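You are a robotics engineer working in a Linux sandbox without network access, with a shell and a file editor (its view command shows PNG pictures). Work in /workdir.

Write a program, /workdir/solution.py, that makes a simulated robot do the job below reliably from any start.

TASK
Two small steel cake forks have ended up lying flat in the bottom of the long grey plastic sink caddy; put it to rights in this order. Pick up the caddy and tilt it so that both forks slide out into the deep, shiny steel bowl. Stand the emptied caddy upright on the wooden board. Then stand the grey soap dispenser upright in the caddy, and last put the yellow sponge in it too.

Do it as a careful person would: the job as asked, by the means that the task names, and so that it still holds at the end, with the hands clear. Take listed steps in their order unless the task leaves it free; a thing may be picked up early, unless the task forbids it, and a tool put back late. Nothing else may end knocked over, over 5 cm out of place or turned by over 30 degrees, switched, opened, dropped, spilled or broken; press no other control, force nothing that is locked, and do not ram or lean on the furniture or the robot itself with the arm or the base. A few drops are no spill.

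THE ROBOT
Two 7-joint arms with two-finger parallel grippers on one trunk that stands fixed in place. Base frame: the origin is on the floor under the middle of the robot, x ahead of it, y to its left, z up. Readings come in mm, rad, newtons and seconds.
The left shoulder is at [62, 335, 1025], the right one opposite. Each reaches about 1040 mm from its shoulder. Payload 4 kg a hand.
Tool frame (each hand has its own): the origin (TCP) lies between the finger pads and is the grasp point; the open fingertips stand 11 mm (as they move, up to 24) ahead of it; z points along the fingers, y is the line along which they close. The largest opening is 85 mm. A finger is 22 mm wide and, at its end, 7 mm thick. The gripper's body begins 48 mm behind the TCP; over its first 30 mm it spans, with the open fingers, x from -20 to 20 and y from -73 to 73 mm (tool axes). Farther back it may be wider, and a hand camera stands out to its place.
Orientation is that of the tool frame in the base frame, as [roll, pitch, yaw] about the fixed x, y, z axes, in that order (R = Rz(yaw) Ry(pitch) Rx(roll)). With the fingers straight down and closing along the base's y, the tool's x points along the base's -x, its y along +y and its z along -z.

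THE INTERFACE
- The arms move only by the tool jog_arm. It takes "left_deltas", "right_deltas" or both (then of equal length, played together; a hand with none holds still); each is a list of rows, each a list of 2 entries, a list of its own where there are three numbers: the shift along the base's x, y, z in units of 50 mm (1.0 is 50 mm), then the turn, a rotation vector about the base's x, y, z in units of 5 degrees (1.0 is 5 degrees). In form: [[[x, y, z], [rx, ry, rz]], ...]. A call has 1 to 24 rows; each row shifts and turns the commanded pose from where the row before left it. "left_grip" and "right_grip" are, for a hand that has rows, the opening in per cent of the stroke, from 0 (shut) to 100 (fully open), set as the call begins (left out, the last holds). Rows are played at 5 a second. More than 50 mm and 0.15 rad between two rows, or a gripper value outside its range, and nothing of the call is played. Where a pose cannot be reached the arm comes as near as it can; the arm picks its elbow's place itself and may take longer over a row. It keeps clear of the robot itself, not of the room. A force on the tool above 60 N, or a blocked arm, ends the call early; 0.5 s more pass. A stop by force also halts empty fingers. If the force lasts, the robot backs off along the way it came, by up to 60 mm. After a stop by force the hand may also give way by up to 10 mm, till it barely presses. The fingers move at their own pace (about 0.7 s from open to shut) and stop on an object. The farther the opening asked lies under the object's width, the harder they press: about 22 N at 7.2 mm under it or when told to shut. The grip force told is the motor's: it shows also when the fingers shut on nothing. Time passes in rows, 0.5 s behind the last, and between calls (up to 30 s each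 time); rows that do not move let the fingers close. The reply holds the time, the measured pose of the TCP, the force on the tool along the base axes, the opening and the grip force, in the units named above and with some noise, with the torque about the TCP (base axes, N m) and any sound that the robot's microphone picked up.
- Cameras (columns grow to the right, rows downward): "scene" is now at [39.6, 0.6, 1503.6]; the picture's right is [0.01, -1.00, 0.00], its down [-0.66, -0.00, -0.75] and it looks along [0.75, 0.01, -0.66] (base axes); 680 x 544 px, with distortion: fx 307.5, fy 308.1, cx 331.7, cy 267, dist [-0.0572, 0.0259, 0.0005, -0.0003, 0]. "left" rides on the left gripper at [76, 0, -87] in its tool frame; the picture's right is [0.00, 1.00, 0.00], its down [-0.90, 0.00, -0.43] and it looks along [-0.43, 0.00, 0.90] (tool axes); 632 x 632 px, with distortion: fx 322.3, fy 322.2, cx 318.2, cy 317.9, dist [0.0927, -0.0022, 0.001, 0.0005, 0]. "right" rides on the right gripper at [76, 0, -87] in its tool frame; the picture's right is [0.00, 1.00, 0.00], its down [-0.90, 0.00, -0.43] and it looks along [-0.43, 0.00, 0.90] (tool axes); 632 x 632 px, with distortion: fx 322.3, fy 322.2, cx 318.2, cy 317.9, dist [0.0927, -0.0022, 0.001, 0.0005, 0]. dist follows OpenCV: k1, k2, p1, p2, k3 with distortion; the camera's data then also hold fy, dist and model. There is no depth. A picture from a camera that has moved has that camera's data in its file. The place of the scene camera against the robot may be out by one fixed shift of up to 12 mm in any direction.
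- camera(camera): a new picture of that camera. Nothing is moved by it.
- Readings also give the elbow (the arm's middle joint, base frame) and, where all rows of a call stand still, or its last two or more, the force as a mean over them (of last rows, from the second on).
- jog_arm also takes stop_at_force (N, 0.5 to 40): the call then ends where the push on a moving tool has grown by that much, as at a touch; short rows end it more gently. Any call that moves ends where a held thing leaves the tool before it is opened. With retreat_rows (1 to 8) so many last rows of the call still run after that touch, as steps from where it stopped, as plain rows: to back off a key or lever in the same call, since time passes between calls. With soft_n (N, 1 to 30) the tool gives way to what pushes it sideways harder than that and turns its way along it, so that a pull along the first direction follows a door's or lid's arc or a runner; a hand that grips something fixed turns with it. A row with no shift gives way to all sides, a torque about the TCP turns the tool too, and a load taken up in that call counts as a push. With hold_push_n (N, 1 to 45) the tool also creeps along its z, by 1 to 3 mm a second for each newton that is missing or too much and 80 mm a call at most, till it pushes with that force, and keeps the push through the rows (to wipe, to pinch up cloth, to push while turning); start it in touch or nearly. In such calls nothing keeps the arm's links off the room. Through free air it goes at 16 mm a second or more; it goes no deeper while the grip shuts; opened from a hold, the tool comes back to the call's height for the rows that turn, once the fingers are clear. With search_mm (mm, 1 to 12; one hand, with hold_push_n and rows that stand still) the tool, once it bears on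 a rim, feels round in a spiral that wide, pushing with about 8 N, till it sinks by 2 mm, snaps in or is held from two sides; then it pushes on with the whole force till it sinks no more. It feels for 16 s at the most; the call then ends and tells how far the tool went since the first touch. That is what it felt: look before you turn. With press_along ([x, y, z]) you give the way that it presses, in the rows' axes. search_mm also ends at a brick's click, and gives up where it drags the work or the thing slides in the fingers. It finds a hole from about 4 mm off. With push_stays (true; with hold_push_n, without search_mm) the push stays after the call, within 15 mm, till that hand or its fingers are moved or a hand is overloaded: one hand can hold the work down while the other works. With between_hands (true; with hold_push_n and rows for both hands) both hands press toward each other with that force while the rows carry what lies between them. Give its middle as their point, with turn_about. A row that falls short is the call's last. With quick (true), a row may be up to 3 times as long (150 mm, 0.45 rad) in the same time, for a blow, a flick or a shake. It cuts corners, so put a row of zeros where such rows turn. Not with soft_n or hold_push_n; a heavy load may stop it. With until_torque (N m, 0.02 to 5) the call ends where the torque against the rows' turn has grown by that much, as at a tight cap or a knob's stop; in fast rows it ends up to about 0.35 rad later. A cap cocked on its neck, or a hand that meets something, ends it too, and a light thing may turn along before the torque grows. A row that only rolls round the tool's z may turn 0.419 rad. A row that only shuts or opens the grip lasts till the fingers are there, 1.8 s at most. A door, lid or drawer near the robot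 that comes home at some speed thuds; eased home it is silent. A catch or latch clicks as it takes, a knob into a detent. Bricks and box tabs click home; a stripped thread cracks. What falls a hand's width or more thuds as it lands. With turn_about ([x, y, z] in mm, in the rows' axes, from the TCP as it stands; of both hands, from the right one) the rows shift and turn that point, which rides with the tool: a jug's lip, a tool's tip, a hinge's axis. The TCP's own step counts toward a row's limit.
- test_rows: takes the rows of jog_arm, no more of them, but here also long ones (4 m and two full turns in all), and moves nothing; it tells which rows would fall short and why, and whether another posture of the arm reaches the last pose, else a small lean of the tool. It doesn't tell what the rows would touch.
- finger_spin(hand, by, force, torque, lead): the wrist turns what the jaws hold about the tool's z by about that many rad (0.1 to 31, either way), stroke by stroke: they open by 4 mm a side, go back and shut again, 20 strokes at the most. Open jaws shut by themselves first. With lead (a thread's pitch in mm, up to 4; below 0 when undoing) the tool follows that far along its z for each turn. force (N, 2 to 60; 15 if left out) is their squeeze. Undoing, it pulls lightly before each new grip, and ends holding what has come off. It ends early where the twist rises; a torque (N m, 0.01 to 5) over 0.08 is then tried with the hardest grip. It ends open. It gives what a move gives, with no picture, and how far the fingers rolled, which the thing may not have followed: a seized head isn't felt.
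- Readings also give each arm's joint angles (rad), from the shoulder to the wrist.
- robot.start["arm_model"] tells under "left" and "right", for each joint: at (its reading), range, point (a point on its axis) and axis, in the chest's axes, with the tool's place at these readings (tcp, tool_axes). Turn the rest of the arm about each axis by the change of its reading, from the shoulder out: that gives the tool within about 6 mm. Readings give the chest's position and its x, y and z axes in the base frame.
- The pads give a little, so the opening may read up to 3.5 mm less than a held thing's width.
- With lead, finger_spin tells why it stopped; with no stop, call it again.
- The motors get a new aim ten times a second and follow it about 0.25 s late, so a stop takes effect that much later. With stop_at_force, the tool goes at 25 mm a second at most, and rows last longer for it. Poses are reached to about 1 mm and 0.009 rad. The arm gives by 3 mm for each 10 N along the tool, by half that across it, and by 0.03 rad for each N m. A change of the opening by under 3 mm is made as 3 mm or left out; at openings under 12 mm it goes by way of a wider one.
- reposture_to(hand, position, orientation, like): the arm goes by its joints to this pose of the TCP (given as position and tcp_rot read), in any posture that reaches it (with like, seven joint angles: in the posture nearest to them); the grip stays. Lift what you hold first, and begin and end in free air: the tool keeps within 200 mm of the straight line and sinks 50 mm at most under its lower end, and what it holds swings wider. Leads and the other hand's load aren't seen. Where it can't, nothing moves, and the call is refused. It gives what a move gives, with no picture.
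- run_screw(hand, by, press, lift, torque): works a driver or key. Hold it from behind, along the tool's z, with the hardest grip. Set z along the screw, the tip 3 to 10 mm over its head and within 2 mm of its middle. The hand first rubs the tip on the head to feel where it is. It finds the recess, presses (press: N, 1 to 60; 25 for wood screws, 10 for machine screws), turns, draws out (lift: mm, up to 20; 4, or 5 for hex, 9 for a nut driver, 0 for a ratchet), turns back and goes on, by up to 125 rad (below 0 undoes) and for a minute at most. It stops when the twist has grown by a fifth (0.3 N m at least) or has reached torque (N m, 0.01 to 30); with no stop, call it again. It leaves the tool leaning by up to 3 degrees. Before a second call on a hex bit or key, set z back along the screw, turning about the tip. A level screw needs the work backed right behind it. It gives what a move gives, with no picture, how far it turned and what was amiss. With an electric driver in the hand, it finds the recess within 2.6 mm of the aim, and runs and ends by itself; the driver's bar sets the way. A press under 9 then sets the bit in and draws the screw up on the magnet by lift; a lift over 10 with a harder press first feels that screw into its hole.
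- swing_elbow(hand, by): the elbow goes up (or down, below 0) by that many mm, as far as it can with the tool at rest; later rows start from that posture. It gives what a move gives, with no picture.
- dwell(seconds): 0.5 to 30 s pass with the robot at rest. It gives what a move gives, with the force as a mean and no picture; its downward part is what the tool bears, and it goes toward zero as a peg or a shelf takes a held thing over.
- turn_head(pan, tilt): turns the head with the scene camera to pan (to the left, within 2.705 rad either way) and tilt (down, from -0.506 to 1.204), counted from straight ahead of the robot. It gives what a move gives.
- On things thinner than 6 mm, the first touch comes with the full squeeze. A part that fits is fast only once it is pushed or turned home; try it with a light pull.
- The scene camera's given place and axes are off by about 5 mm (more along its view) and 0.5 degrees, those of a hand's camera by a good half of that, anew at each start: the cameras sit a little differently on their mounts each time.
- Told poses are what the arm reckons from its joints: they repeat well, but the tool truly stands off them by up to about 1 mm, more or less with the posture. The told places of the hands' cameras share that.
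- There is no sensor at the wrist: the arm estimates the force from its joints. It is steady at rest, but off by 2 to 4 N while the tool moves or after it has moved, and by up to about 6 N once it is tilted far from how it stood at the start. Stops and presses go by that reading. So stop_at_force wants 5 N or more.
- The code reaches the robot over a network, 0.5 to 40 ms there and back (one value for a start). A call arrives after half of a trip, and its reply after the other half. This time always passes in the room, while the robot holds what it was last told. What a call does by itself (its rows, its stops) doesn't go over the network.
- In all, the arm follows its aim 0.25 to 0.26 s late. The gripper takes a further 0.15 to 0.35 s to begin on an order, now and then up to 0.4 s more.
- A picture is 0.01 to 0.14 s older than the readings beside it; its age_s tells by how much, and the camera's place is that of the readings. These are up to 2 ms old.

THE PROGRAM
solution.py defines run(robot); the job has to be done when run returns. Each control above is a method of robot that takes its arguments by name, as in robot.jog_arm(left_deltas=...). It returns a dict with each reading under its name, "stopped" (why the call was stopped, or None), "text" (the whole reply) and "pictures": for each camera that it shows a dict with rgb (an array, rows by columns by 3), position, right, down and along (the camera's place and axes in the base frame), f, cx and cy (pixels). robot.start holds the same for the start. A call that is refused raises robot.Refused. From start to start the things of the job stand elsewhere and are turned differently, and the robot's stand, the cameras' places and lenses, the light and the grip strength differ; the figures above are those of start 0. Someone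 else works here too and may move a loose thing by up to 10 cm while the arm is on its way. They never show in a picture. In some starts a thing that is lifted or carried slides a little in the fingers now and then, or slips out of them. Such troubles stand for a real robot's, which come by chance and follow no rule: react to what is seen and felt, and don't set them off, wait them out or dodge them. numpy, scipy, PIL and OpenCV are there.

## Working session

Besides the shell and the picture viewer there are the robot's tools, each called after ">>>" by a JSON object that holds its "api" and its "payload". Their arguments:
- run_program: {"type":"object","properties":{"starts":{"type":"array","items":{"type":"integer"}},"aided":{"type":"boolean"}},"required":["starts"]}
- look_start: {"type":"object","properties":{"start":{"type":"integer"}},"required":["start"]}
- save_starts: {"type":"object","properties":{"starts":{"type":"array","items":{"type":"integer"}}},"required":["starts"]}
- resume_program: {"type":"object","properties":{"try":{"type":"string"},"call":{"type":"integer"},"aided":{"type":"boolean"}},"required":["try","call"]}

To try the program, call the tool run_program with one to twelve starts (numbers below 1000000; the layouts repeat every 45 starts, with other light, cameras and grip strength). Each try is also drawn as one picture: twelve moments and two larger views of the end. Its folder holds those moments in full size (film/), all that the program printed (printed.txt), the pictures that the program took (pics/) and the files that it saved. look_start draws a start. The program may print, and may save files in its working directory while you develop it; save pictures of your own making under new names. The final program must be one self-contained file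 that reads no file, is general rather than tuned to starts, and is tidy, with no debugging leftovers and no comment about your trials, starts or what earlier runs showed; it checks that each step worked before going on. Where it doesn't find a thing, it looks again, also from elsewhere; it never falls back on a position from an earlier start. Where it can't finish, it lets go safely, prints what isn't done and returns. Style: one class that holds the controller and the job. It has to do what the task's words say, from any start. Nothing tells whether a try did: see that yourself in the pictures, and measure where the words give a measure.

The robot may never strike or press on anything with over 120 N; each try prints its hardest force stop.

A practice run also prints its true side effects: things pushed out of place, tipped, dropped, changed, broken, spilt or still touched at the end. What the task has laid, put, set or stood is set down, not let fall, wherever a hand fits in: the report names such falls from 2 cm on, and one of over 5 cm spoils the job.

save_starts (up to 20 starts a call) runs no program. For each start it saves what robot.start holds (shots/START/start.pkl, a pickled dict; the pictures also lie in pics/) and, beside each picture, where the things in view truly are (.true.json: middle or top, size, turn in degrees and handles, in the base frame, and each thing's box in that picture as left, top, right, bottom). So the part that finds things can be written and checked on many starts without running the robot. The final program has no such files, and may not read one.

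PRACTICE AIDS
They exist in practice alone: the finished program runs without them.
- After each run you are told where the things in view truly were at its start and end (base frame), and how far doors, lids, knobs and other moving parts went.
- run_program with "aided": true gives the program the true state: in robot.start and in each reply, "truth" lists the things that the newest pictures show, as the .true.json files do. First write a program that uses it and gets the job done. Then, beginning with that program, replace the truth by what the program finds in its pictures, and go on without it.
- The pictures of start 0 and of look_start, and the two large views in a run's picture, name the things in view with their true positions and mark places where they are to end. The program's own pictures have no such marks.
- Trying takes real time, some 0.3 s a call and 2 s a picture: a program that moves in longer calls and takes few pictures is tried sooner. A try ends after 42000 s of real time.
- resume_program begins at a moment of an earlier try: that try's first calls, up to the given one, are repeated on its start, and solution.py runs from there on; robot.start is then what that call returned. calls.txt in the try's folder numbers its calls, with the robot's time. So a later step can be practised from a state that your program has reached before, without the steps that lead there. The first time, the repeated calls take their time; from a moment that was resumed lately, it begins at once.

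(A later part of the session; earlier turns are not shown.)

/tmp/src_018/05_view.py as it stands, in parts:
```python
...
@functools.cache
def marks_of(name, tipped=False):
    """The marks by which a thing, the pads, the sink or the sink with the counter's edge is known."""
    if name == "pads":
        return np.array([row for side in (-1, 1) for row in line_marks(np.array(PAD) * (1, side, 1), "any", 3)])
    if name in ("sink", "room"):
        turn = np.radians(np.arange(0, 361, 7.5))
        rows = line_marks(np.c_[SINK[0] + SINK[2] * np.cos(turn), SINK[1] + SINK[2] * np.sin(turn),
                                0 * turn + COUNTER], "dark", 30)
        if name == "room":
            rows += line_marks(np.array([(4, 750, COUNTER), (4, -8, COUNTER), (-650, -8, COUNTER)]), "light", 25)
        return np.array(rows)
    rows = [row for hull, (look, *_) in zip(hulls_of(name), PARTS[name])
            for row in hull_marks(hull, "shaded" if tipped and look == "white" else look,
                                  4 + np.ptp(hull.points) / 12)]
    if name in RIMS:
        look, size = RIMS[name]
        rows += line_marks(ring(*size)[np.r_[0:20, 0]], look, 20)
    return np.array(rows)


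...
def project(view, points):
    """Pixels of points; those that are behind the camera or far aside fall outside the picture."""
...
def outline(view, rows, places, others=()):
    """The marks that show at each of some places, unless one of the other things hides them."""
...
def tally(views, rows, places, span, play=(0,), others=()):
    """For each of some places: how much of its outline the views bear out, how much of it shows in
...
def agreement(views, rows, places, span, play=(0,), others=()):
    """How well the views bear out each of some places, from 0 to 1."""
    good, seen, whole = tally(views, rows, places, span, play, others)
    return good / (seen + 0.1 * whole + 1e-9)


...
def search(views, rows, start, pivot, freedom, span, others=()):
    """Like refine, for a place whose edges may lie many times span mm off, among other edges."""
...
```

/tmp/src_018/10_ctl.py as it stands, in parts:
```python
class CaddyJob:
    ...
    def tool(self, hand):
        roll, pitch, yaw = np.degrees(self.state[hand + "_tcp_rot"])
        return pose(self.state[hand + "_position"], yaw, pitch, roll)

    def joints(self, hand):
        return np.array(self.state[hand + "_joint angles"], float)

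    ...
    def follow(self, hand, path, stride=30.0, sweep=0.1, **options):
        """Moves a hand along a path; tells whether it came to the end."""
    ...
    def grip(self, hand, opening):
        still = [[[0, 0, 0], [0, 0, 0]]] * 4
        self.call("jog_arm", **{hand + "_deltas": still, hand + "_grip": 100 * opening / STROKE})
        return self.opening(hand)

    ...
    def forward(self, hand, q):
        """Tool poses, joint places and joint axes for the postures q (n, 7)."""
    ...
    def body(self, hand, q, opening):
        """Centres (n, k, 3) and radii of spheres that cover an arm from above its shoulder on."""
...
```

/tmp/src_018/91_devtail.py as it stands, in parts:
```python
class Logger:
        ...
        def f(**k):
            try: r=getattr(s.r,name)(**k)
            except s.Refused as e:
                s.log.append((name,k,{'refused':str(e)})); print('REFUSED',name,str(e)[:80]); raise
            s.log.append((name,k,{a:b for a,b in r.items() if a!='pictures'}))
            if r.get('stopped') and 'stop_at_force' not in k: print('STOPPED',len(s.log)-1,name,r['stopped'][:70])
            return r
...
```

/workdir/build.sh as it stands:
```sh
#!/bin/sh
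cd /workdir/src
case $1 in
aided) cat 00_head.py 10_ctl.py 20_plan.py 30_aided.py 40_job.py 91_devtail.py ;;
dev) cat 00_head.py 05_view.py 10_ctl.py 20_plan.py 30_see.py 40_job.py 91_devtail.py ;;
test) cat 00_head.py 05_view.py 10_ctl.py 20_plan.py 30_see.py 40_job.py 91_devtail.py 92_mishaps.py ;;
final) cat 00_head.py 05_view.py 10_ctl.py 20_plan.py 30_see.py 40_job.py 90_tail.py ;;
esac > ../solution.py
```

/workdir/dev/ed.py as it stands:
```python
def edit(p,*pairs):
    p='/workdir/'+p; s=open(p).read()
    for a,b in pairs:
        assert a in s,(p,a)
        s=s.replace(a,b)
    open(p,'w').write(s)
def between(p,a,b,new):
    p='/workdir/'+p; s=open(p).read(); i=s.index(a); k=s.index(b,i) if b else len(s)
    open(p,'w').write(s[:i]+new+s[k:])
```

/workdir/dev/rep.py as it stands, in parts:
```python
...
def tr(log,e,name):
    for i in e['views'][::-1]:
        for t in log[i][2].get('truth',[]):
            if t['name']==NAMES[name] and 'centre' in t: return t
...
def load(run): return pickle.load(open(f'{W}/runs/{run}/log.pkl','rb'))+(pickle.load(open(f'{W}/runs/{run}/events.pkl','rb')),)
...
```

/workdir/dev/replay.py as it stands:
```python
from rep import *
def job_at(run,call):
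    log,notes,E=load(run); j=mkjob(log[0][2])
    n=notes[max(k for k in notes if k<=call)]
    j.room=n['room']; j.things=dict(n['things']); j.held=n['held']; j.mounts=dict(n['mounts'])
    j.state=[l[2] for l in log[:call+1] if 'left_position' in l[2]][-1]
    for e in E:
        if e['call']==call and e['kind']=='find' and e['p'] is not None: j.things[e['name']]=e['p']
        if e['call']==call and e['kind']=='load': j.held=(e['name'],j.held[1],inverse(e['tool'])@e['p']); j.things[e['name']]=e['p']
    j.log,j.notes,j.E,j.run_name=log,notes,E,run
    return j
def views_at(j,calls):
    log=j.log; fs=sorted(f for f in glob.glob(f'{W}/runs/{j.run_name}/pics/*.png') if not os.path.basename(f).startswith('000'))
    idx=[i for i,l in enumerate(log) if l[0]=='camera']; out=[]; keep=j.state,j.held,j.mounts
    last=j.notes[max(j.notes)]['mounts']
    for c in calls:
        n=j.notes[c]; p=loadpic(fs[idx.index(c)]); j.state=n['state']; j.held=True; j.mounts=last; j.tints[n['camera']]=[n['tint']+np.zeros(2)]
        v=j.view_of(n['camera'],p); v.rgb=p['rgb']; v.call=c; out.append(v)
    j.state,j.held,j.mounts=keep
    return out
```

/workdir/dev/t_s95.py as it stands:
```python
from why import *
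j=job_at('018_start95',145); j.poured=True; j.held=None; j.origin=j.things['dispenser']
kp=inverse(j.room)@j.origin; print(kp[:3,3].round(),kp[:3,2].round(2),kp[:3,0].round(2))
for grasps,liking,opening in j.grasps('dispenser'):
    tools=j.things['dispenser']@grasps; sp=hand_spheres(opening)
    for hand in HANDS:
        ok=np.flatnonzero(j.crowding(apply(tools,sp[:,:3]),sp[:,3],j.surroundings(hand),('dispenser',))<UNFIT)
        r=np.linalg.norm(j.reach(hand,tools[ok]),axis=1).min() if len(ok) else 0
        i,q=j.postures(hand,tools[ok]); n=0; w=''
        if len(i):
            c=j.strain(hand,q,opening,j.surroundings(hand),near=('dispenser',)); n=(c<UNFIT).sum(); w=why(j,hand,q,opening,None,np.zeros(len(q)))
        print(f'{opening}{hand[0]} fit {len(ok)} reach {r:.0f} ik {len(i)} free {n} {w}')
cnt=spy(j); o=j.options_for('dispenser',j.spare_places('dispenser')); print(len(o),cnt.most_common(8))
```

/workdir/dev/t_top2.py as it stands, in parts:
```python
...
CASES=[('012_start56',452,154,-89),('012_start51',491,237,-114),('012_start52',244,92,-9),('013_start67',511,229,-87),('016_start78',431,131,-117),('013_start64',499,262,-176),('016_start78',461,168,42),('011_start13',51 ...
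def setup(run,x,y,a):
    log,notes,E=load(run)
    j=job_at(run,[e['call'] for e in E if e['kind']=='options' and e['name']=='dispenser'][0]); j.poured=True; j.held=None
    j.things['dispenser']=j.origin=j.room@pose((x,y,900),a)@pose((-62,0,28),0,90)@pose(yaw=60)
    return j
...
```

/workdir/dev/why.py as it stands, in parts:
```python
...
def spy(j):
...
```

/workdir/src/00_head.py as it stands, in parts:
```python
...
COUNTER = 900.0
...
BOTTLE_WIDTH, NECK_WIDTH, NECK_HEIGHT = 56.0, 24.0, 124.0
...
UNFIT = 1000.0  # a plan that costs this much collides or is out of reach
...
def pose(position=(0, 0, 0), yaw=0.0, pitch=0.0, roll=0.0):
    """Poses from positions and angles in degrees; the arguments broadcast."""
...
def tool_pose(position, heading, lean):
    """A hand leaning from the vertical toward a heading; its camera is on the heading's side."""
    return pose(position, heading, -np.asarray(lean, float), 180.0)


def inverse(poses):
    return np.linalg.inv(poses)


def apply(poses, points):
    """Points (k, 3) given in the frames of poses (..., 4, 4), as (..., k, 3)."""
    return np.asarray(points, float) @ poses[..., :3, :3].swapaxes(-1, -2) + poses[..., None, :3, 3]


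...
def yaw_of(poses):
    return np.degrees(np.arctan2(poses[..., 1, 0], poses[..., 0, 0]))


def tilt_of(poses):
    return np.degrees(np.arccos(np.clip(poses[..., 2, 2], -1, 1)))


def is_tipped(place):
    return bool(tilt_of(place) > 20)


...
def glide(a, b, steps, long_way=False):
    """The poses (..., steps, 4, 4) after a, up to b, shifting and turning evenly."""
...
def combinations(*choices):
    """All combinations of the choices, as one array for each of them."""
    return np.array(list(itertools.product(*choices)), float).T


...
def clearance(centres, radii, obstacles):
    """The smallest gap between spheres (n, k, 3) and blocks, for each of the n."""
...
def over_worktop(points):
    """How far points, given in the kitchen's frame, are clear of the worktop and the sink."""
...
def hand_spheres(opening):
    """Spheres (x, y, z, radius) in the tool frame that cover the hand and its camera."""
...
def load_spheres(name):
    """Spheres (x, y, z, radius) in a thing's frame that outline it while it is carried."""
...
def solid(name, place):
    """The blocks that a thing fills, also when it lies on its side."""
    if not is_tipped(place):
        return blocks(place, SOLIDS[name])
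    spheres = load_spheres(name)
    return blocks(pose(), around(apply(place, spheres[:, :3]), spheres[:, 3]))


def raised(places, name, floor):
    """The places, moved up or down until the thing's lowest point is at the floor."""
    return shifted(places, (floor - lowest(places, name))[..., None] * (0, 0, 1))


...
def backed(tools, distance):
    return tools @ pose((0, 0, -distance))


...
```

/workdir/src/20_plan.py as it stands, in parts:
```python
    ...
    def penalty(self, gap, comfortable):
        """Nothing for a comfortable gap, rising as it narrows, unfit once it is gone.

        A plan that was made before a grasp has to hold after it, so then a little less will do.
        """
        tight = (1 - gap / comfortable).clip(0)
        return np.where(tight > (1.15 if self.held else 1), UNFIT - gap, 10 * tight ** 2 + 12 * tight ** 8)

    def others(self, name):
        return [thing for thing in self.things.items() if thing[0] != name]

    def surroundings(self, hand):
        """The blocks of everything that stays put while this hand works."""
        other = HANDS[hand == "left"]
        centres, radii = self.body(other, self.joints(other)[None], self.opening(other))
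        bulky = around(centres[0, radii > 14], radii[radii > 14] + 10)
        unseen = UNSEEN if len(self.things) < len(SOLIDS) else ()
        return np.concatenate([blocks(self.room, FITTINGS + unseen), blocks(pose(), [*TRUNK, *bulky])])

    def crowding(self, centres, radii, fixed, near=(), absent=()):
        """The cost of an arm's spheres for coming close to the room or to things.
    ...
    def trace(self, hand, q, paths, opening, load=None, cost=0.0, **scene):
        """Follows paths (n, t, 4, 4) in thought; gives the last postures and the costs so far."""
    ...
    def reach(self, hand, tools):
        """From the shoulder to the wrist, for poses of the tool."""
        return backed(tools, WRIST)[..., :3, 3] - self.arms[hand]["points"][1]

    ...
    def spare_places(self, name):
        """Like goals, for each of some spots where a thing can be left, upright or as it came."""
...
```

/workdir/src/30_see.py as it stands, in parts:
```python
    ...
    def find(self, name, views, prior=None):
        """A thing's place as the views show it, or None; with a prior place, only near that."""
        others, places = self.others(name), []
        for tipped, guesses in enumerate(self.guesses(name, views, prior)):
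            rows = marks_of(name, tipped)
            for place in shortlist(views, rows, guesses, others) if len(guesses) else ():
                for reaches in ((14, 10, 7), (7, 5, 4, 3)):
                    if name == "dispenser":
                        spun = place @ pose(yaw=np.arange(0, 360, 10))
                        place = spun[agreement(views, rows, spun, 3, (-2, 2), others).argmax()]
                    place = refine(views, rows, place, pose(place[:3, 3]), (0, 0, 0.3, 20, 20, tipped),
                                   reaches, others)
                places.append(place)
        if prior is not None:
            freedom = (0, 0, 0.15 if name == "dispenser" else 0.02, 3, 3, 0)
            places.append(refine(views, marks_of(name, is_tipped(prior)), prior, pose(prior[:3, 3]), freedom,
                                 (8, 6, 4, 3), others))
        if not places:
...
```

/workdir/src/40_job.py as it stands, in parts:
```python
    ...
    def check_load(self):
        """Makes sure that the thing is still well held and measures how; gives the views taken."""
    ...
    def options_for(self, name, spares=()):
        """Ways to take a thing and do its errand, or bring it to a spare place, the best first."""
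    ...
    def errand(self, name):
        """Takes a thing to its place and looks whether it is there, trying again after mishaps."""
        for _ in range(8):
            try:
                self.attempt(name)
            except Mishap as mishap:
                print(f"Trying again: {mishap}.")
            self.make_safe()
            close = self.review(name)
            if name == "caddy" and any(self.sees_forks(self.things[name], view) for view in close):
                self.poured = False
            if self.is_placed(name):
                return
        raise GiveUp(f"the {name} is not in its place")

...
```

View /workdir/runs/020_start94/film.png

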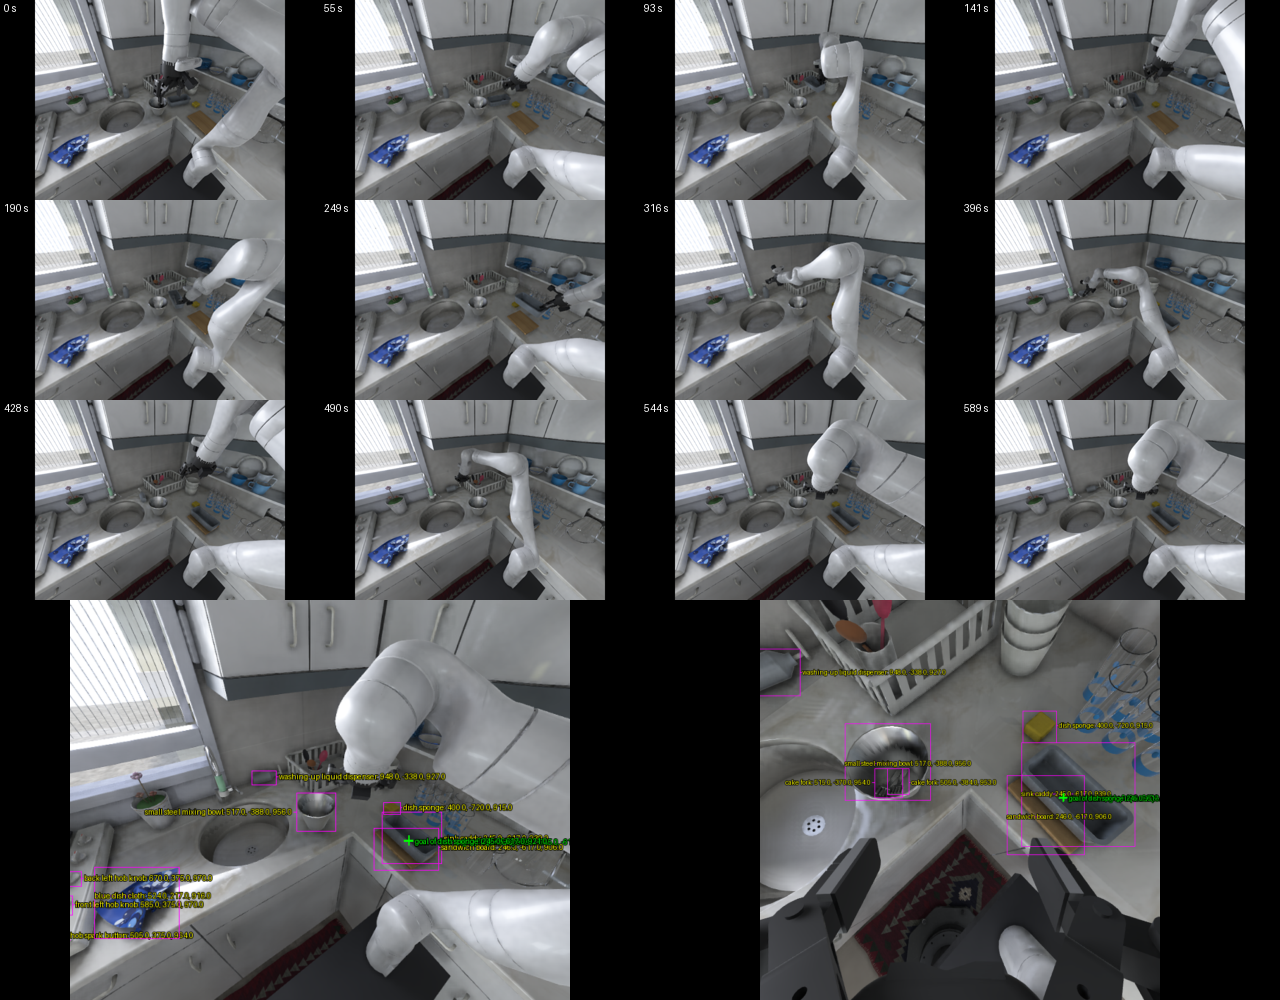

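```bash
cd /workdir/dev; export OMP_NUM_THREADS=1; sed -e "s/018_start95',145/020_start94',315/" t_s95.py > t_s94.py; python t_s94.py; cat > t_y106.py <<'E'
from replay import *
for run in ('020_start106','020_start94','018_start107'):
    log,notes,E=load(run)
    for e in E:
        if e['kind']=='find' and e['name']=='dispenser' and e['p'] is not None:
            T=[t for i in e['views'] for t in log[i][2].get('truth',[]) if t['name']=='soap pump']
            b=tr(log,e,'dispenser'); ty=None
            if T and b: d=np.array(T[0]['centre'])-b['centre']; ty=np.degrees(np.arctan2(d[1],d[0])).round()
            ch=inverse(e['prior'])@e['p'] if e['prior'] is not None else np.eye(4)
            print(run,e['call'],len(e['views']),'tilt',tilt_of(e['p']).round(),'yaw',yaw_of(e['p']).round(),'true',ty,'chg',yaw_of(ch).round(),np.round(e['dbg'][1],2)[-4:])
E
python t_y106.py | head -50
```

```text
[558. 206. 928.] [-0.09 -1.    0.  ] [ 0.76 -0.07  0.64]
72l fit 0 reach 0 ik 0 free 0 
72r fit 0 reach 0 ik 0 free 0 
44l fit 0 reach 0 ik 0 free 0 
44r fit 0 reach 0 ik 0 free 0 
0 []
020_start106 21 5 tilt 0.0 yaw 147.0 true 148.0 chg 0.0 [0.49 0.41 0.43 0.4 ]
020_start106 96 4 tilt 0.0 yaw 146.0 true None chg -2.0 [0.26 0.28 0.24 0.58]
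020_start106 102 1 tilt 0.0 yaw -165.0 true 148.0 chg 50.0 [0.44 0.38 0.35 0.5 ]
020_start106 116 4 tilt 0.0 yaw -35.0 true 148.0 chg 129.0 [0.28 0.31 0.27 0.53]
020_start106 122 1 tilt 0.0 yaw 148.0 true 148.0 chg -177.0 [0.43 0.38 0.37 0.51]
020_start106 136 4 tilt 0.0 yaw 148.0 true 148.0 chg 0.0 [0.3  0.3  0.25 0.59]
020_start106 143 1 tilt 0.0 yaw 147.0 true 148.0 chg -1.0 [0.45 0.4  0.33 0.7 ]
020_start106 145 1 tilt 0.0 yaw 147.0 true 148.0 chg -0.0 [0.42 0.46 0.33 0.71]
020_start106 183 4 tilt 0.0 yaw 55.0 true 56.0 chg 1.0 [0.28 0.37 0.26 0.64]
020_start106 229 4 tilt 0.0 yaw 55.0 true 53.0 chg -0.0 [0.22 0.22 0.2  0.67]
020_start94 21 5 tilt 0.0 yaw -137.0 true -138.0 chg 0.0 [0.41 0.41 0.35 0.32]
020_start94 68 4 tilt 0.0 yaw -136.0 true None chg 1.0 [0.3  0.28 0.36 0.53]
020_start94 91 4 tilt 0.0 yaw -135.0 true None chg 1.0 [0.28 0.28 0.34 0.52]
020_start94 167 4 tilt 0.0 yaw -134.0 true None chg 1.0 [0.28 0.28 0.35 0.5 ]
020_start94 175 1 tilt 0.0 yaw -137.0 true -138.0 chg -3.0 [0.42 0.33 0.33 0.61]
020_start94 177 1 tilt 0.0 yaw -137.0 true -138.0 chg -0.0 [0.26 0.3  0.3  0.48]
020_start94 217 2 tilt 90.0 yaw 133.0 true None chg 0.0 [0.28 0.53 0.4  0.31]
020_start94 222 1 tilt 90.0 yaw 134.0 true 48.0 chg 0.0 [0.5  0.41 0.29 0.59]
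020_start94 224 1 tilt 90.0 yaw 132.0 true 48.0 chg 0.0 [0.48 0.54 0.33 0.56]
020_start94 251 4 tilt 90.0 yaw 73.0 true -12.0 chg 0.0 [0.5  0.41 0.3  0.53]
020_start94 256 1 tilt 90.0 yaw 75.0 true -12.0 chg 40.0 [0.52 0.43 0.3  0.51]
020_start94 269 4 tilt 90.0 yaw 75.0 true -12.0 chg 0.0 [0.5  0.41 0.41 0.54]
020_start94 274 1 tilt 90.0 yaw 75.0 true -12.0 chg 0.0 [0.54 0.45 0.31 0.63]
020_start94 276 1 tilt 90.0 yaw 76.0 true -12.0 chg 0.0 [0.56 0.53 0.35 0.61]
020_start94 315 2 tilt 90.0 yaw -6.0 true None chg 0.0 [0.29 0.6  0.42 0.35]
020_start94 323 4 tilt 90.0 yaw -6.0 true -89.0 chg 0.0 [0.6  0.42 0.53 0.66]
020_start94 331 4 tilt 90.0 yaw -6.0 true -89.0 chg 0.0 [0.61 0.43 0.5  0.66]
020_start94 339 4 tilt 90.0 yaw -6.0 true -89.0 chg 0.0 [0.61 0.43 0.31 0.66]
020_start94 347 4 tilt 90.0 yaw -6.0 true -89.0 chg 0.0 [0.6  0.44 0.31 0.65]
018_start107 18 5 tilt 0.0 yaw 20.0 true None chg 0.0 [0.35 0.36 0.39 0.42]
018_start107 73 4 tilt 0.0 yaw 19.0 true None chg -1.0 [0.26 0.3  0.25 0.56]
018_start107 79 1 tilt 0.0 yaw 20.0 true 20.0 chg 1.0 [0.46 0.46 0.55 0.64]
018_start107 81 1 tilt 0.0 yaw 18.0 true 20.0 chg -2.0 [0.39 0.38 0.3  0.49]
018_start107 112 1 tilt 0.0 yaw 57.0 true None chg 0.0 [0.37 0.45 0.41 0.47]
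018_start107 118 1 tilt 90.0 yaw 151.0 true 69.0 chg 95.0 [0.54 0.55 0.36 0.31]
018_start107 133 4 tilt 90.0 yaw 150.0 true 69.0 chg -0.0 [0.45 0.36 0.31 0.51]
018_start107 140 1 tilt 90.0 yaw 151.0 true 69.0 chg -0.0 [0.63 0.49 0.44 0.67]
018_start107 142 1 tilt 90.0 yaw 151.0 true 69.0 chg -0.0 [0.59 0.46 0.3  0.59]
018_start107 172 4 tilt 0.0 yaw -30.0 true -28.0 chg -6.0 [0.31 0.33 0.26 0.72]
018_start107 206 4 tilt 0.0 yaw -31.0 true -32.0 chg -2.0 [0.28 0.32 0.25 0.7 ]
```

```bash
cd /workdir/dev; export OMP_NUM_THREADS=1; cat > t_v106.py <<'E'
from replay import *
j=job_at('020_start106',102); ims=[]
es=[e for e in j.E if e['kind']=='find' and e['name']=='dispenser' and e['call'] in (102,116,122)]
for e in es:
    v=views_at(j,e['views'][:1])[0]; im=cv2.resize(v.rgb,None,fx=2,fy=2)
    l=outline(v,marks_of('dispenser'),e['p'][None]); px=project(v,l.points)*2+.5
    for p in px: cv2.circle(im,tuple(int(a) for a in p),1,(255,0,0),-1)
    c=px.mean(0).astype(int); im=np.pad(im,((250,250),(250,250),(0,0)))[c[1]:c[1]+500,c[0]:c[0]+500]; ims.append(im)
cv2.imwrite(W+'/pics/z.png',np.hstack(ims)[...,::-1])
E
python t_v106.py
```

```text
(no output)
```

View /workdir/pics/z.png

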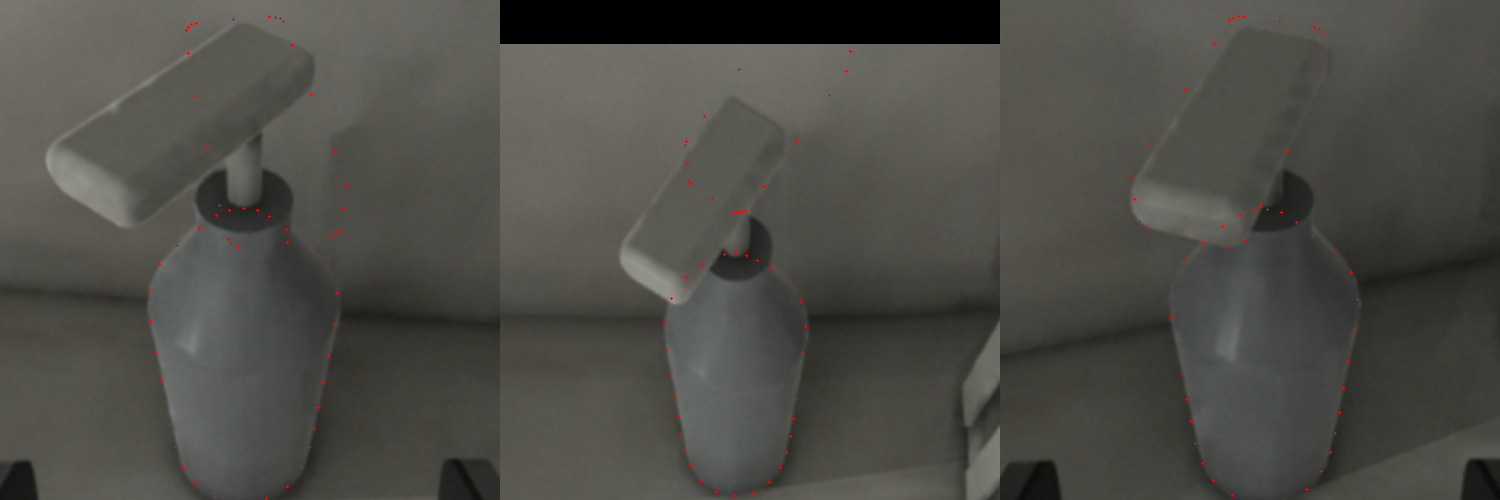

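```bash
cd /workdir/dev; export OMP_NUM_THREADS=1; cat > t_yaw.py <<'E'
from replay import *
out=[]
for r in sorted(glob.glob(W+'/runs/01[2-9]*')+glob.glob(W+'/runs/02*'))[int(sys.argv[1])::2]:
    run=os.path.basename(r); log,notes,E=load(run); j=job_at(run,max(notes))
    Y=[]
    for i,l in enumerate(log):
        T={t['name']:t for t in l[2].get('truth',[])}
        if 'soap pump' in T and NAMES['dispenser'] in T:
            b=T[NAMES['dispenser']]; d=np.array(T['soap pump']['centre'])-b['centre']; Y.append((np.array(b['centre']),np.degrees(np.arctan2(d[1],d[0])),i))
    for e in E:
        if e['kind']=='find' and e['name']=='dispenser' and e['p'] is not None and not is_tipped(e['p']):
            c=apply(e['p'],[(0,0,62.5)])[0]; ys=sorted([(abs(i-e['call']),y) for p,y,i in Y if np.linalg.norm(p-c)<7])
            if not ys: continue
            vs=views_at(j,e['views']); spun=pose(e['p'][:3,3],ys[0][1]+np.arange(0,360,10)); oth=[t for t in e['things'].items() if t[0]!='dispenser']
            R={k:np.array([tally([v],marks_of('dispenser',k),spun,3,(-2,2),oth) for v in vs]) for k in (False,True)}
            out.append(dict(run=run,call=e['call'],R=R,err=(yaw_of(e['p'])-ys[0][1]+180)%360-180,prior=None if e['prior'] is None else (yaw_of(e['prior'])-ys[0][1]+180)%360-180,n=len(vs),fn=notes[e['call']]['stack'] if e['call'] in notes else None))
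pickle.dump(out,open(f'/tmp/yaw{sys.argv[1]}.pkl','wb'))
E
(timeout 570 python t_yaw.py 0 &) ; timeout 570 python t_yaw.py 1; sleep 20; ls -la /tmp/yaw?.pkl
```

```text
-rw-r--r-- 1 agent agent 1015998 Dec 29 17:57 /tmp/yaw0.pkl
-rw-r--r-- 1 agent agent  989501 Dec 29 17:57 /tmp/yaw1.pkl
```

```bash
cd /workdir/dev; cat > t_yaw2.py <<'E'
import pickle,numpy as np
D=sum((pickle.load(open(f'/tmp/yaw{k}.pkl','rb')) for k in (0,1)),[])
print(len(D),'logged wrong',[(d['run'][:3]+'/'+d['run'].split('start')[1],d['call'],d['n'],round(d['err'])) for d in D if abs(d['err'])>25])
def wrong(k): return min(k,36-k)>2
def crit(f):
    return [(sum(wrong(np.argmax(f(d['R'][False].sum(0),d['R'][True].sum(0),len(d['R'][False])))) for d in D if sel(d)),sum(map(sel,D))) for sel in (lambda d:d['n']==1,lambda d:d['n']>1 and d['prior'] is not None,lambda d:d['prior'] is None)]
print('agree',crit(lambda w,s,n:w[0]/(w[1]+.1*w[2]/n)))
print('agree shaded',crit(lambda w,s,n:s[0]/(s[1]+.1*s[2]/n)))
for mix in (0,.3,.6,1):
  for k in (0,.1,.2,.3): print(mix,k,crit(lambda w,s,n:(1-mix)*w[0]+mix*s[0]-k*w[1]))
E
python t_yaw2.py
```

```text
363 logged wrong [('020/106', 102, 1, 47), ('020/106', 116, 4, 177)]
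agree [(np.int64(4), 129), (np.int64(2), 171), (np.int64(1), 64)]
agree shaded [(np.int64(3), 129), (np.int64(0), 171), (np.int64(0), 64)]
0 0 [(np.int64(13), 129), (np.int64(2), 171), (np.int64(1), 64)]
0 0.1 [(np.int64(12), 129), (np.int64(2), 171), (np.int64(1), 64)]
0 0.2 [(np.int64(10), 129), (np.int64(1), 171), (np.int64(1), 64)]
0 0.3 [(np.int64(9), 129), (np.int64(1), 171), (np.int64(1), 64)]
0.3 0 [(np.int64(13), 129), (np.int64(2), 171), (np.int64(0), 64)]
0.3 0.1 [(np.int64(11), 129), (np.int64(2), 171), (np.int64(0), 64)]
0.3 0.2 [(np.int64(11), 129), (np.int64(0), 171), (np.int64(0), 64)]
0.3 0.3 [(np.int64(8), 129), (np.int64(0), 171), (np.int64(0), 64)]
0.6 0 [(np.int64(13), 129), (np.int64(3), 171), (np.int64(0), 64)]
0.6 0.1 [(np.int64(11), 129), (np.int64(2), 171), (np.int64(0), 64)]
0.6 0.2 [(np.int64(9), 129), (np.int64(0), 171), (np.int64(0), 64)]
0.6 0.3 [(np.int64(7), 129), (np.int64(0), 171), (np.int64(0), 64)]
1 0 [(np.int64(18), 129), (np.int64(4), 171), (np.int64(1), 64)]
1 0.1 [(np.int64(15), 129), (np.int64(2), 171), (np.int64(0), 64)]
1 0.2 [(np.int64(12), 129), (np.int64(1), 171), (np.int64(0), 64)]
1 0.3 [(np.int64(8), 129), (np.int64(0), 171), (np.int64(0), 64)]
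```

```bash
cd /workdir/dev; export OMP_NUM_THREADS=1; python - <<'E'
from ed import *
edit('src/30_see.py',("place = spun[agreement(views, rows, spun, 3, (-2, 2), others).argmax()]","place = spun[agreement(views, marks_of(name, True), spun, 3, (-2, 2), others).argmax()]"))
edit('src/05_view.py',("def marks_of(name, tipped=False):","def marks_of(name, shaded=False):"),('"shaded" if tipped and look','"shaded" if shaded and look'))
E
cd ..; ./build.sh dev; cd dev; cat > t_cl.py <<'E'
from replay import *
out=[]
for r in sorted(glob.glob(W+'/runs/01[2-9]*')+glob.glob(W+'/runs/02*'))[int(sys.argv[1])::2]:
    run=os.path.basename(r); log,notes,E=load(run); j=job_at(run,max(notes))
    for e in E:
        if e['kind']=='load' and e['name']=='caddy' and tr(log,e,'caddy'):
            t=tr(log,e,'caddy'); vs=views_at(j,e['views']); rows=marks_of('caddy'); tool=e['tool']
            P=e['dbg'][0]; P=np.array([P[0],search(vs,rows,e['prior'],tool,(0.01,0.07,0.01,2,1,2),2.5),*P[1:]])
            g,s,_=tally(vs,rows,P,2.5,(-1.5,1.5))
            err=np.linalg.norm(apply(P,[(0,0,27.5)])[:,0]-t['centre'],axis=1); 
            mv=np.linalg.norm((inverse(P)@tool-inverse(P[0])@tool)[:,:3,3],axis=1)
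            out.append(dict(run=run,call=e['call'],g=g,s=s,err=err,mv=mv,terr=tilt_of(P)-t['tilt']))
pickle.dump(out,open(f'/tmp/cl{sys.argv[1]}.pkl','wb'))
E
(timeout 570 python t_cl.py 0 &) ; timeout 570 python t_cl.py 1; sleep 20; cat > t_cl2.py <<'E'
import pickle,numpy as np
D=sum((pickle.load(open(f'/tmp/cl{k}.pkl','rb')) for k in (0,1)),[]); print(len(D))
for d in D:
    m=d['g']-.45*d['s']; m0=m.copy(); m0[0]+=5+.05*d['s'][0]; m0[1]=-999; k=m0.argmax()
    if d['err'][k]>9 or d['err'][0]>12 or d['mv'][k]>12: print(d['run'],d['call'],'pick',k,'err',d['err'].round(),'tilt',d['terr'].round(),'mv',d['mv'].round(),'merit',m.round(),'seen',d['s'].round())
E
python t_cl2.py
```

```text
308
012_start51 54 pick 2 err [ 3.  6. 10.  5.] tilt [ 4. -1.  2. -0.] mv [ 0.  2. 12.  9.] merit [ 83. 117. 121. 115.] seen [574. 603. 484. 547.]
012_start51 61 pick 3 err [ 3.  5. 12. 10.] tilt [-4. -0.  0.  0.] mv [0. 4. 9. 9.] merit [ 77. 115. 107. 120.] seen [562. 607. 639. 631.]
013_start65 47 pick 2 err [10.  7.  3.] tilt [-3. -3. -2.] mv [ 0.  3. 12.] merit [ 51.  69. 112.] seen [570. 567. 496.]
015_start63 104 pick 3 err [31. 11.  1.  1.] tilt [ 1. 10.  0.  1.] mv [ 0.  8. 31. 31.] merit [-85.   6. 191. 191.] seen [593. 764. 855. 856.]
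016_start75 44 pick 0 err [20. 21. 17.] tilt [3. 3. 1.] mv [0. 1. 7.] merit [47. 43. 30.] seen [426. 420. 398.]
016_start75 51 pick 2 err [19.  6.  3.  1.] tilt [ 3. -2. -2. -1.] mv [ 0.  9. 12. 16.] merit [-37.  84.  99.  91.] seen [677. 490. 474. 476.]
016_start79 64 pick 2 err [29. 21.  2.  8.] tilt [-2.  8. -1. -2.] mv [ 0.  3. 29. 31.] merit [-39. -21. 120. 116.] seen [396. 462. 686. 717.]
018_start112 32 pick 3 err [15.  3.  4.  4.] tilt [-3. -1. -2. -2.] mv [ 0. 11. 13. 13.] merit [-52.  91.  83.  86.] seen [313. 364. 369. 371.]
012_start50 62 pick 2 err [4. 2. 9.] tilt [-4.  4. -3.] mv [ 0.  4. 13.] merit [ 0. 54. 79.] seen [379. 377. 317.]
012_start52 51 pick 0 err [9. 2. 1. 1.] tilt [-1. -0. -0. -0.] mv [ 0.  8. 10.  9.] merit [177. 213. 218. 214.] seen [1039. 1031. 1047. 1043.]
012_start52 58 pick 0 err [10.  4.  3.] tilt [-1.  0.  0.] mv [0. 7. 9.] merit [ 82. 148. 132.] seen [921. 934. 969.]
015_start54 36 pick 3 err [29. 30.  2.  2.] tilt [ 2. 12.  4.  4.] mv [ 0.  5. 30. 30.] merit [-15.  66.  73.  73.] seen [275. 262. 474. 475.]
015_start54 70 pick 3 err [ 3.  5. 10. 10.] tilt [ 1. -0. -0. -0.] mv [ 0.  5. 10. 10.] merit [61. 87. 93. 94.] seen [519. 588. 615. 598.]
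015_start54 76 pick 0 err [10.  6.  5.] tilt [-1. -2. -2.] mv [0. 4. 5.] merit [73. 94. 95.] seen [535. 479. 495.]
016_start78 38 pick 2 err [ 8.  9. 11. 11.] tilt [-3.  2.  4.  5.] mv [ 0.  4. 10. 11.] merit [-14.  95. 111. 108.] seen [728. 765. 699. 699.]
016_start78 44 pick 0 err [10. 10. 10. 10.] tilt [-1. -1. -1. -1.] mv [0. 2. 2. 2.] merit [84. 89. 89. 89.] seen [428. 446. 446. 447.]
019_start94 42 pick 2 err [ 7.  2. 17. 19.] tilt [-4. -2. -0. -1.] mv [ 0.  4. 16. 23.] merit [28. 49. 53. 51.] seen [238. 266. 481. 463.]
019_start94 48 pick 0 err [17. 18. 24. 23.] tilt [0. 0. 1. 1.] mv [ 0.  1. 12. 23.] merit [32. 31. 47. 54.] seen [480. 481. 445. 443.]
019_start94 55 pick 2 err [17.  4.  7.  7.] tilt [ 0. -2. -0. -0.] mv [ 0. 11. 19. 18.] merit [-19.  66.  76.  71.] seen [674. 444. 482. 483.]
020_start94 42 pick 2 err [ 3.  4. 22. 15.] tilt [-3. -1.  0. -1.] mv [ 0.  4. 20. 15.] merit [34. 40. 59. 45.] seen [219. 241. 408. 440.]
020_start94 49 pick 3 err [22. 15.  3.  4.] tilt [-3.  0. -2. -3.] mv [ 0. 11. 21. 19.] merit [ 2. 71. 92. 94.] seen [577. 397. 399. 401.]
020_start94 81 pick 3 err [32. 14.  2.  1.] tilt [ 1. 15.  2.  1.] mv [ 0.  6. 30. 32.] merit [-36.  36. 163. 167.] seen [441. 666. 785. 786.]
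```

```bash
cd /workdir/dev; cat > t_cl3.py <<'E'
import pickle,numpy as np
D=sum((pickle.load(open(f'/tmp/cl{k}.pkl','rb')) for k in (0,1)),[])
for stiff in (0,1):
 for th in (.45,.5):
  for c in (0,.5,1,1.5,2):
   for b in (0,.025,.05):
    E=[];T=[];miss=[]
    for d in D:
        m=d['g']-th*d['s']-c*d['mv']; m[0]+=5+b*d['s'][0]
        if not stiff: m[1]=-999
        k=m.argmax(); E.append(d['err'][k]); T.append(abs(d['terr'][k]))
        if d['err'][k]>13: miss.append(d['run'][:3]+'/'+d['run'].split('start')[1]+':'+str(d['call']))
    E=np.array(E)
    if (stiff,th,c,b)==(0,.45,0,.05) or stiff and b<.05 and c>0: print(stiff,th,c,b,f'mean {E.mean():.2f} >8 {(E>8).sum()} tilt {np.mean(T):.2f}',miss)
E
python t_cl3.py
```

```text
0 0.45 0 0.05 mean 3.39 >8 21 tilt 1.75 ['016/75:44', '019/94:42', '019/94:48', '020/94:42']
1 0.45 0.5 0 mean 3.45 >8 16 tilt 1.59 ['016/75:44', '015/54:36', '019/94:48', '020/94:42']
1 0.45 0.5 0.025 mean 3.39 >8 17 tilt 1.73 ['016/75:44', '015/54:36', '019/94:48', '020/94:42']
1 0.45 1 0 mean 3.32 >8 14 tilt 1.62 ['016/75:44', '015/54:36', '019/94:48']
1 0.45 1 0.025 mean 3.35 >8 18 tilt 1.75 ['016/75:44', '015/54:36', '019/94:48']
1 0.45 1.5 0 mean 3.27 >8 14 tilt 1.64 ['016/75:44', '015/54:36', '019/94:48']
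1 0.45 1.5 0.025 mean 3.30 >8 17 tilt 1.75 ['016/75:44', '015/54:36', '019/94:48']
1 0.45 2 0 mean 3.25 >8 13 tilt 1.65 ['016/75:44', '015/54:36', '019/94:48']
1 0.45 2 0.025 mean 3.31 >8 17 tilt 1.77 ['016/75:44', '015/54:36', '019/94:48']
1 0.5 0.5 0 mean 3.38 >8 17 tilt 1.59 ['016/75:44', '015/54:36', '019/94:48']
1 0.5 0.5 0.025 mean 3.34 >8 17 tilt 1.74 ['016/75:44', '015/54:36', '019/94:48']
1 0.5 1 0 mean 3.34 >8 14 tilt 1.61 ['016/75:44', '015/54:36', '019/94:48']
1 0.5 1 0.025 mean 3.29 >8 16 tilt 1.75 ['016/75:44', '015/54:36', '019/94:48']
1 0.5 1.5 0 mean 3.27 >8 13 tilt 1.61 ['016/75:44', '015/54:36', '019/94:48']
1 0.5 1.5 0.025 mean 3.25 >8 16 tilt 1.76 ['016/75:44', '015/54:36', '019/94:48']
1 0.5 2 0 mean 3.24 >8 12 tilt 1.63 ['016/75:44', '015/54:36', '019/94:48']
1 0.5 2 0.025 mean 3.28 >8 17 tilt 1.77 ['016/75:44', '015/54:36', '019/94:48']
```

```bash
cd /workdir/dev; export OMP_NUM_THREADS=1; cat t_top.py; cat > t_w94.py <<'E'
from t_top2 import *
j=job_at('020_start94',315); j.poured=True; j.held=None; j.origin=j.things['dispenser']
for hgt,opening,back in ((121,44,5),(121,36,5),(121,36,12),(121,34,16),(70,66,12),(35,66,14),(70,64,18)):
    height, heading, lean, flipped = combinations((hgt,), range(0, 360, 6), range(40, 141, 10), (0, 1))
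    grasps = backed(tool_pose(np.c_[0 * height, 0 * height, height], heading, lean) @ pose(yaw=180 * flipped),back)
    tools=j.things['dispenser']@grasps; sp=hand_spheres(opening); C=apply(tools,sp[:,:3]); R=sp[:,3]
    for hand in ('right',):
        fx=j.surroundings(hand)
        top=(over_worktop(apply(inverse(j.room),C))-R-np.where(R>10,6,1)).min(1); fix=clearance(C,R,fx); own=clearance(C,R,solid('dispenser',j.origin))+1
        m=np.minimum(np.minimum(top,fix),own); k=m.argmax()
        print(hgt,opening,back,'best margin',m.max().round(1),'top',top[k].round(1),'fix',fix[k].round(1),'own',own[k].round(1),'n',(m>0).sum(),'reach',np.linalg.norm(j.reach(hand,tools[k])).round(),'dir',((inverse(j.room)@tools[k])[:3,2]).round(2))
E
python t_w94.py
```

```text
from why import *
rng=np.random.default_rng(int(sys.argv[1])); N=int(sys.argv[2])
runs=sorted(os.path.basename(r) for r in glob.glob(W+'/runs/01[1236]*'))
for k in range(N):
    run=runs[rng.integers(len(runs))]; log,notes,E=load(run)
    j=job_at(run,[e['call'] for e in E if e['kind']=='options' and e['name']=='dispenser'][0]); j.poured=True; j.held=None
    sp=load_spheres('dispenser'); c0=(inverse(j.room)@j.things['dispenser'])[:2,3]
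    obst=np.concatenate([blocks(j.room,FITTINGS),solid('bowl',j.things['bowl'])])
    while True:
        c=c0+rng.normal(size=2)*45
        p=j.room@pose((*c,900),rng.uniform(0,360))@pose((-62,0,28),0,90)@pose(yaw=rng.uniform(55,305))
        C=apply(p,sp[:,:3])[None]
        if clearance(C,sp[:,3],obst)[0]>-6 and on_counter(apply(inverse(j.room),C)[0,:2],0).all(): break
    j.things['dispenser']=j.origin=p
    o=j.options_for('dispenser'); cnt=spy(j); o2=j.options_for('dispenser',j.spare_places('dispenser')) if not o else None
    kp=inverse(j.room)@p; best=(o or o2 or [None])[0]; ok=None
    if best:
        ok=[next(j.routes(x[1],x[2]),None) is not None for x in (o or o2)[:6]]
    print(run[-7:],'AB'[int(abs(yaw_of(j.room))<20)],c.round(),int(np.degrees(np.arctan2(kp[1,2],kp[0,2]))),[round(x[0]) for x in o[:1]],o2 and [round(x[0]) for x in o2[:1]],best and round(best[3][2,3]),'NOROUTE' if ok and not any(ok) else '',cnt.most_common(3) if not o and not o2 else '',flush=True)
121 44 5 best margin -1.0 top 0.4 fix -1.0 own 3.9 n 0 reach 785.0 dir [ 0.37 -0.03 -0.93]
121 36 5 best margin 0.1 top 0.9 fix 0.1 own 0.6 n 1 reach 785.0 dir [ 0.37 -0.03 -0.93]
121 36 12 best margin 1.2 top 3.9 fix 7.6 own 1.2 n 8 reach 766.0 dir [ 0.41 -0.38 -0.83]
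121 34 16 best margin 0.3 top 4.4 fix 15.2 own 0.3 n 1 reach 663.0 dir [ 0.69 -0.24 -0.68]
70 66 12 best margin -2.9 top -1.3 fix -2.9 own -2.4 n 0 reach 726.0 dir [ 0.56  0.29 -0.78]
35 66 14 best margin -2.2 top -1.7 fix -2.2 own -1.9 n 0 reach 690.0 dir [ 0.65  0.11 -0.75]
70 64 18 best margin -1.8 top 6.7 fix -1.0 own -1.8 n 0 reach 755.0 dir [ 0.47  0.3  -0.83]
```

```bash
cd /workdir/dev; export OMP_NUM_THREADS=1; python - <<'E'
from ed import *
between('src/20_plan.py','            for heights, opening, cost in (((35, 70), 72, 0)','        elif name == "dispenser":\n','''            for heights, opening, back, cost in (((35, 70), 72, 5, 0), ((35, 70), 66, 12, 10),
                                                 ((NECK_HEIGHT - 3,), 39, 12, 10)):
                height, heading, lean, flipped = combinations(heights, range(0, 360, 6), range(40, 141, 10), (0, 1))
                tools = tool_pose(np.c_[0 * height, 0 * height, height], heading, lean) @ pose(yaw=180 * flipped)
                yield backed(tools, back), cost + 0.05 * np.abs(lean - 65) + 3 * flipped + 3 * (height < 50), opening
''')
E
cd ..; ./build.sh dev; cd dev; python t_s94.py; (timeout 500 python t_top2.py 0 > /tmp/a0.txt &); timeout 500 python t_top2.py 1 > /tmp/a1.txt; sleep 10; cat /tmp/a0.txt /tmp/a1.txt | cut -c1-260
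```

```text
[558. 206. 928.] [-0.09 -1.    0.  ] [ 0.76 -0.07  0.64]
72l fit 0 reach 0 ik 0 free 0 
72r fit 0 reach 0 ik 0 free 0 
66l fit 0 reach 0 ik 0 free 0 
66r fit 0 reach 0 ik 0 free 0 
39l fit 15 reach 932 ik 0 free 0 
39r fit 15 reach 659 ik 30 free 25 {'straight': 5, 'dispenser': 24}
7 [('spoons', 2178), ('lift2 unit', 2068), ('Lrack', 1983), ('Lspoons', 917), ('lift1 unit', 580), ('unit', 526), ('rack', 474), ('bowl', 291)]
('012_start56', 452, 154, -89) | A | [60]
('012_start52', 244, 92, -9) | A | [] | 72l fit 88 reach 660 ik 60 free 50  | 66l fit 102 reach 660 ik 84 free 71  | 39l fit 96 reach 539 ik 244 free 196 
('016_start78', 431, 131, -117) | A | [36]
('016_start78', 461, 168, 42) | A | [56]
('012_start50', 186, 8, 37) | A | [] | 72l fit 3 reach 686 ik 18 free 16  | 66l fit 4 reach 698 ik 24 free 21  | 39l fit 65 reach 557 ik 222 free 181 
('013_start61', 519, 110, -97) | B | [92]
('012_start51', 506, 178, 102) | B | [35]
('012_start51', 538, 194, 90) | B | [57]
('012_start51', 491, 237, -114) | B | [36]
('013_start67', 511, 229, -87) | B | [40]
('013_start64', 499, 262, -176) | A | [27]
('011_start13', 519, 192, -113) | A | [32]
('013_start64', 472, 287, 167) | A | [] | 72l fit 0 reach 0 ik 0 free 0  | 72r fit 0 reach 0 ik 0 free 0  | 66l fit 0 reach 0 ik 0 free 0  | 66r fit 0 reach 0 ik 0 free 0  | 39l fit 4 reach 487 ik 24 free 24 
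('016_start78', 468, 65, 27) | A | [] | 72l fit 16 reach 773 ik 0 free 0  | 66l fit 26 reach 755 ik 0 free 0  | 39l fit 42 reach 683 ik 48 free 34 
('012_start51', 538, 194, -90) | B | [40]
```

```bash
cd /workdir/dev; export OMP_NUM_THREADS=1; python - <<'E'
from ed import *
between('src/20_plan.py','    def strain(self','    def trace(self','''    def squeezing(self, name, places, fixed, ignored):
        """The cost of a carried thing's places for coming close to the room or to other things.

        It may stay as close as it is now; a lying thing may also brush a bowl that flares over it.
        """
        spheres = load_spheres(name)
        carried, now = apply(places, spheres[:, :3]), apply(self.things[name], spheres[:, :3])
        lifted = now + (0, 0, 40 * is_tipped(self.things[name]))
        cases = [(fixed, spheres[:, 3], [now])]
        cases += [(solid(*thing), spheres[:, 3] + 5, [now, lifted])
                  for thing in self.others(name) if thing[0] not in ignored]
        cost = 0.0
        for obstacles, radii, allowed in cases:
            leeway = max(4 - clearance(np.array(allowed), radii, obstacles).min(), 0)
            cost = cost + self.penalty(clearance(carried, radii, obstacles) + leeway, 40)
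        return cost

    def strain(self, hand, q, opening, fixed, load=None, near=(), absent=()):
        """The cost of postures; load is a carried thing's name and its poses in the tool frame."""
        centres, radii = self.body(hand, q, opening)
        low, high = self.arms[hand]["range"].T
        cost = self.penalty(np.minimum(q - low, high - q).min(1) - 0.04, 0.4)
        cost += self.penalty(q[:, 3] - 0.3, 0.4) + self.penalty(centres[:, 4, 2] - 1120, 120)
        if load:
            name, grips = load
            absent = (*absent, name)
            cost += self.squeezing(name, self.forward(hand, q)[0] @ grips, fixed, (*absent, *near))
        return cost + self.crowding(centres, radii, fixed, near, absent)

''')
E
cd ..; ./build.sh dev; cd dev; cat > t_top3.py <<'E'
from t_top2 import *
for k in ([2,8],[9,11])[int(sys.argv[1])]:
    j=setup(*CASES[k]); cnt=spy(j); o=j.options_for('dispenser',j.spare_places('dispenser')); print(CASES[k],[round(x[0]) for x in o[:1]],cnt.most_common(5))
E
(timeout 500 python t_top3.py 0 > /tmp/a0.txt &); timeout 500 python t_top3.py 1 > /tmp/a1.txt; sleep 10; cat /tmp/a0.txt /tmp/a1.txt | cut -c1-260
```

```text
('012_start52', 244, 92, -9) [34] [('lift0 Lbowl', 5922), ('Lbowl', 5918), ('lift1 unit', 4380), ('lift1 Lbowl', 3758), ('straight', 2066)]
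('012_start50', 186, 8, 37) [40] [('lift0 Lbowl', 8548), ('lift0 bowl', 8142), ('Lbowl', 3862), ('lift1 Lbowl', 2466), ('lift2 unit', 1668)]
('013_start64', 472, 287, 167) [] []
('016_start78', 468, 65, 27) [] [('lift2 unit', 2086), ('Lrack', 1303), ('Lbowl', 1174), ('lift1 unit', 1034), ('unit', 660)]
```

```bash
cd /workdir; python - <<'E'
import sys; sys.path.insert(0,'dev')
from ed import *
edit('src/40_job.py',("for _ in range(8):\n            try:\n                self.attempt","for _ in range(12):\n            try:\n                self.attempt"))
E
cat > src/92_mishaps.py <<'E'

class MishapJob(DevJob):
    """Stages a toppled dispenser by plain orders, to exercise the recovery code."""
    done=False
    def pick_up(s,name,options):
        if name!='dispenser' or s.done: return super().pick_up(name,options)
        s.done=True; super().pick_up(name,options); _,hand,grip=s.held
        rng=np.random.default_rng(int(abs(s.things['caddy'][0,3])*70+abs(s.things['bowl'][1,3])*30))
        for _ in range(20):
            a=rng.uniform(-130,130); P=s.things[name]; turn=pose(yaw=yaw_of(s.room)+a); goal=P.copy(); goal[:3,:3]=(turn@pose(pitch=24)@inverse(turn)@P)[:3,:3]
            goal=raised(goal,name,COUNTER+15); path=glide(s.tool(hand),goal@inverse(grip),4)
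            if s.trace(hand,s.joints(hand)[None],path[None],56,(name,grip))[1][0]<UNFIT: break
        print('STAGED topple',round(a)); s.follow(hand,path,stride=10); s.grip(hand,84); s.check_load()
def run(robot):
    import pickle
    L=Logger(robot); job=MishapJob(L)
    try: job.run()
    finally:
        pickle.dump((L.log,L.notes),open('log.pkl','wb')); pickle.dump(L.events,open('events.pkl','wb'))
E
./build.sh test; cp -r src /tmp/src_021
```

```text
(no output)
```

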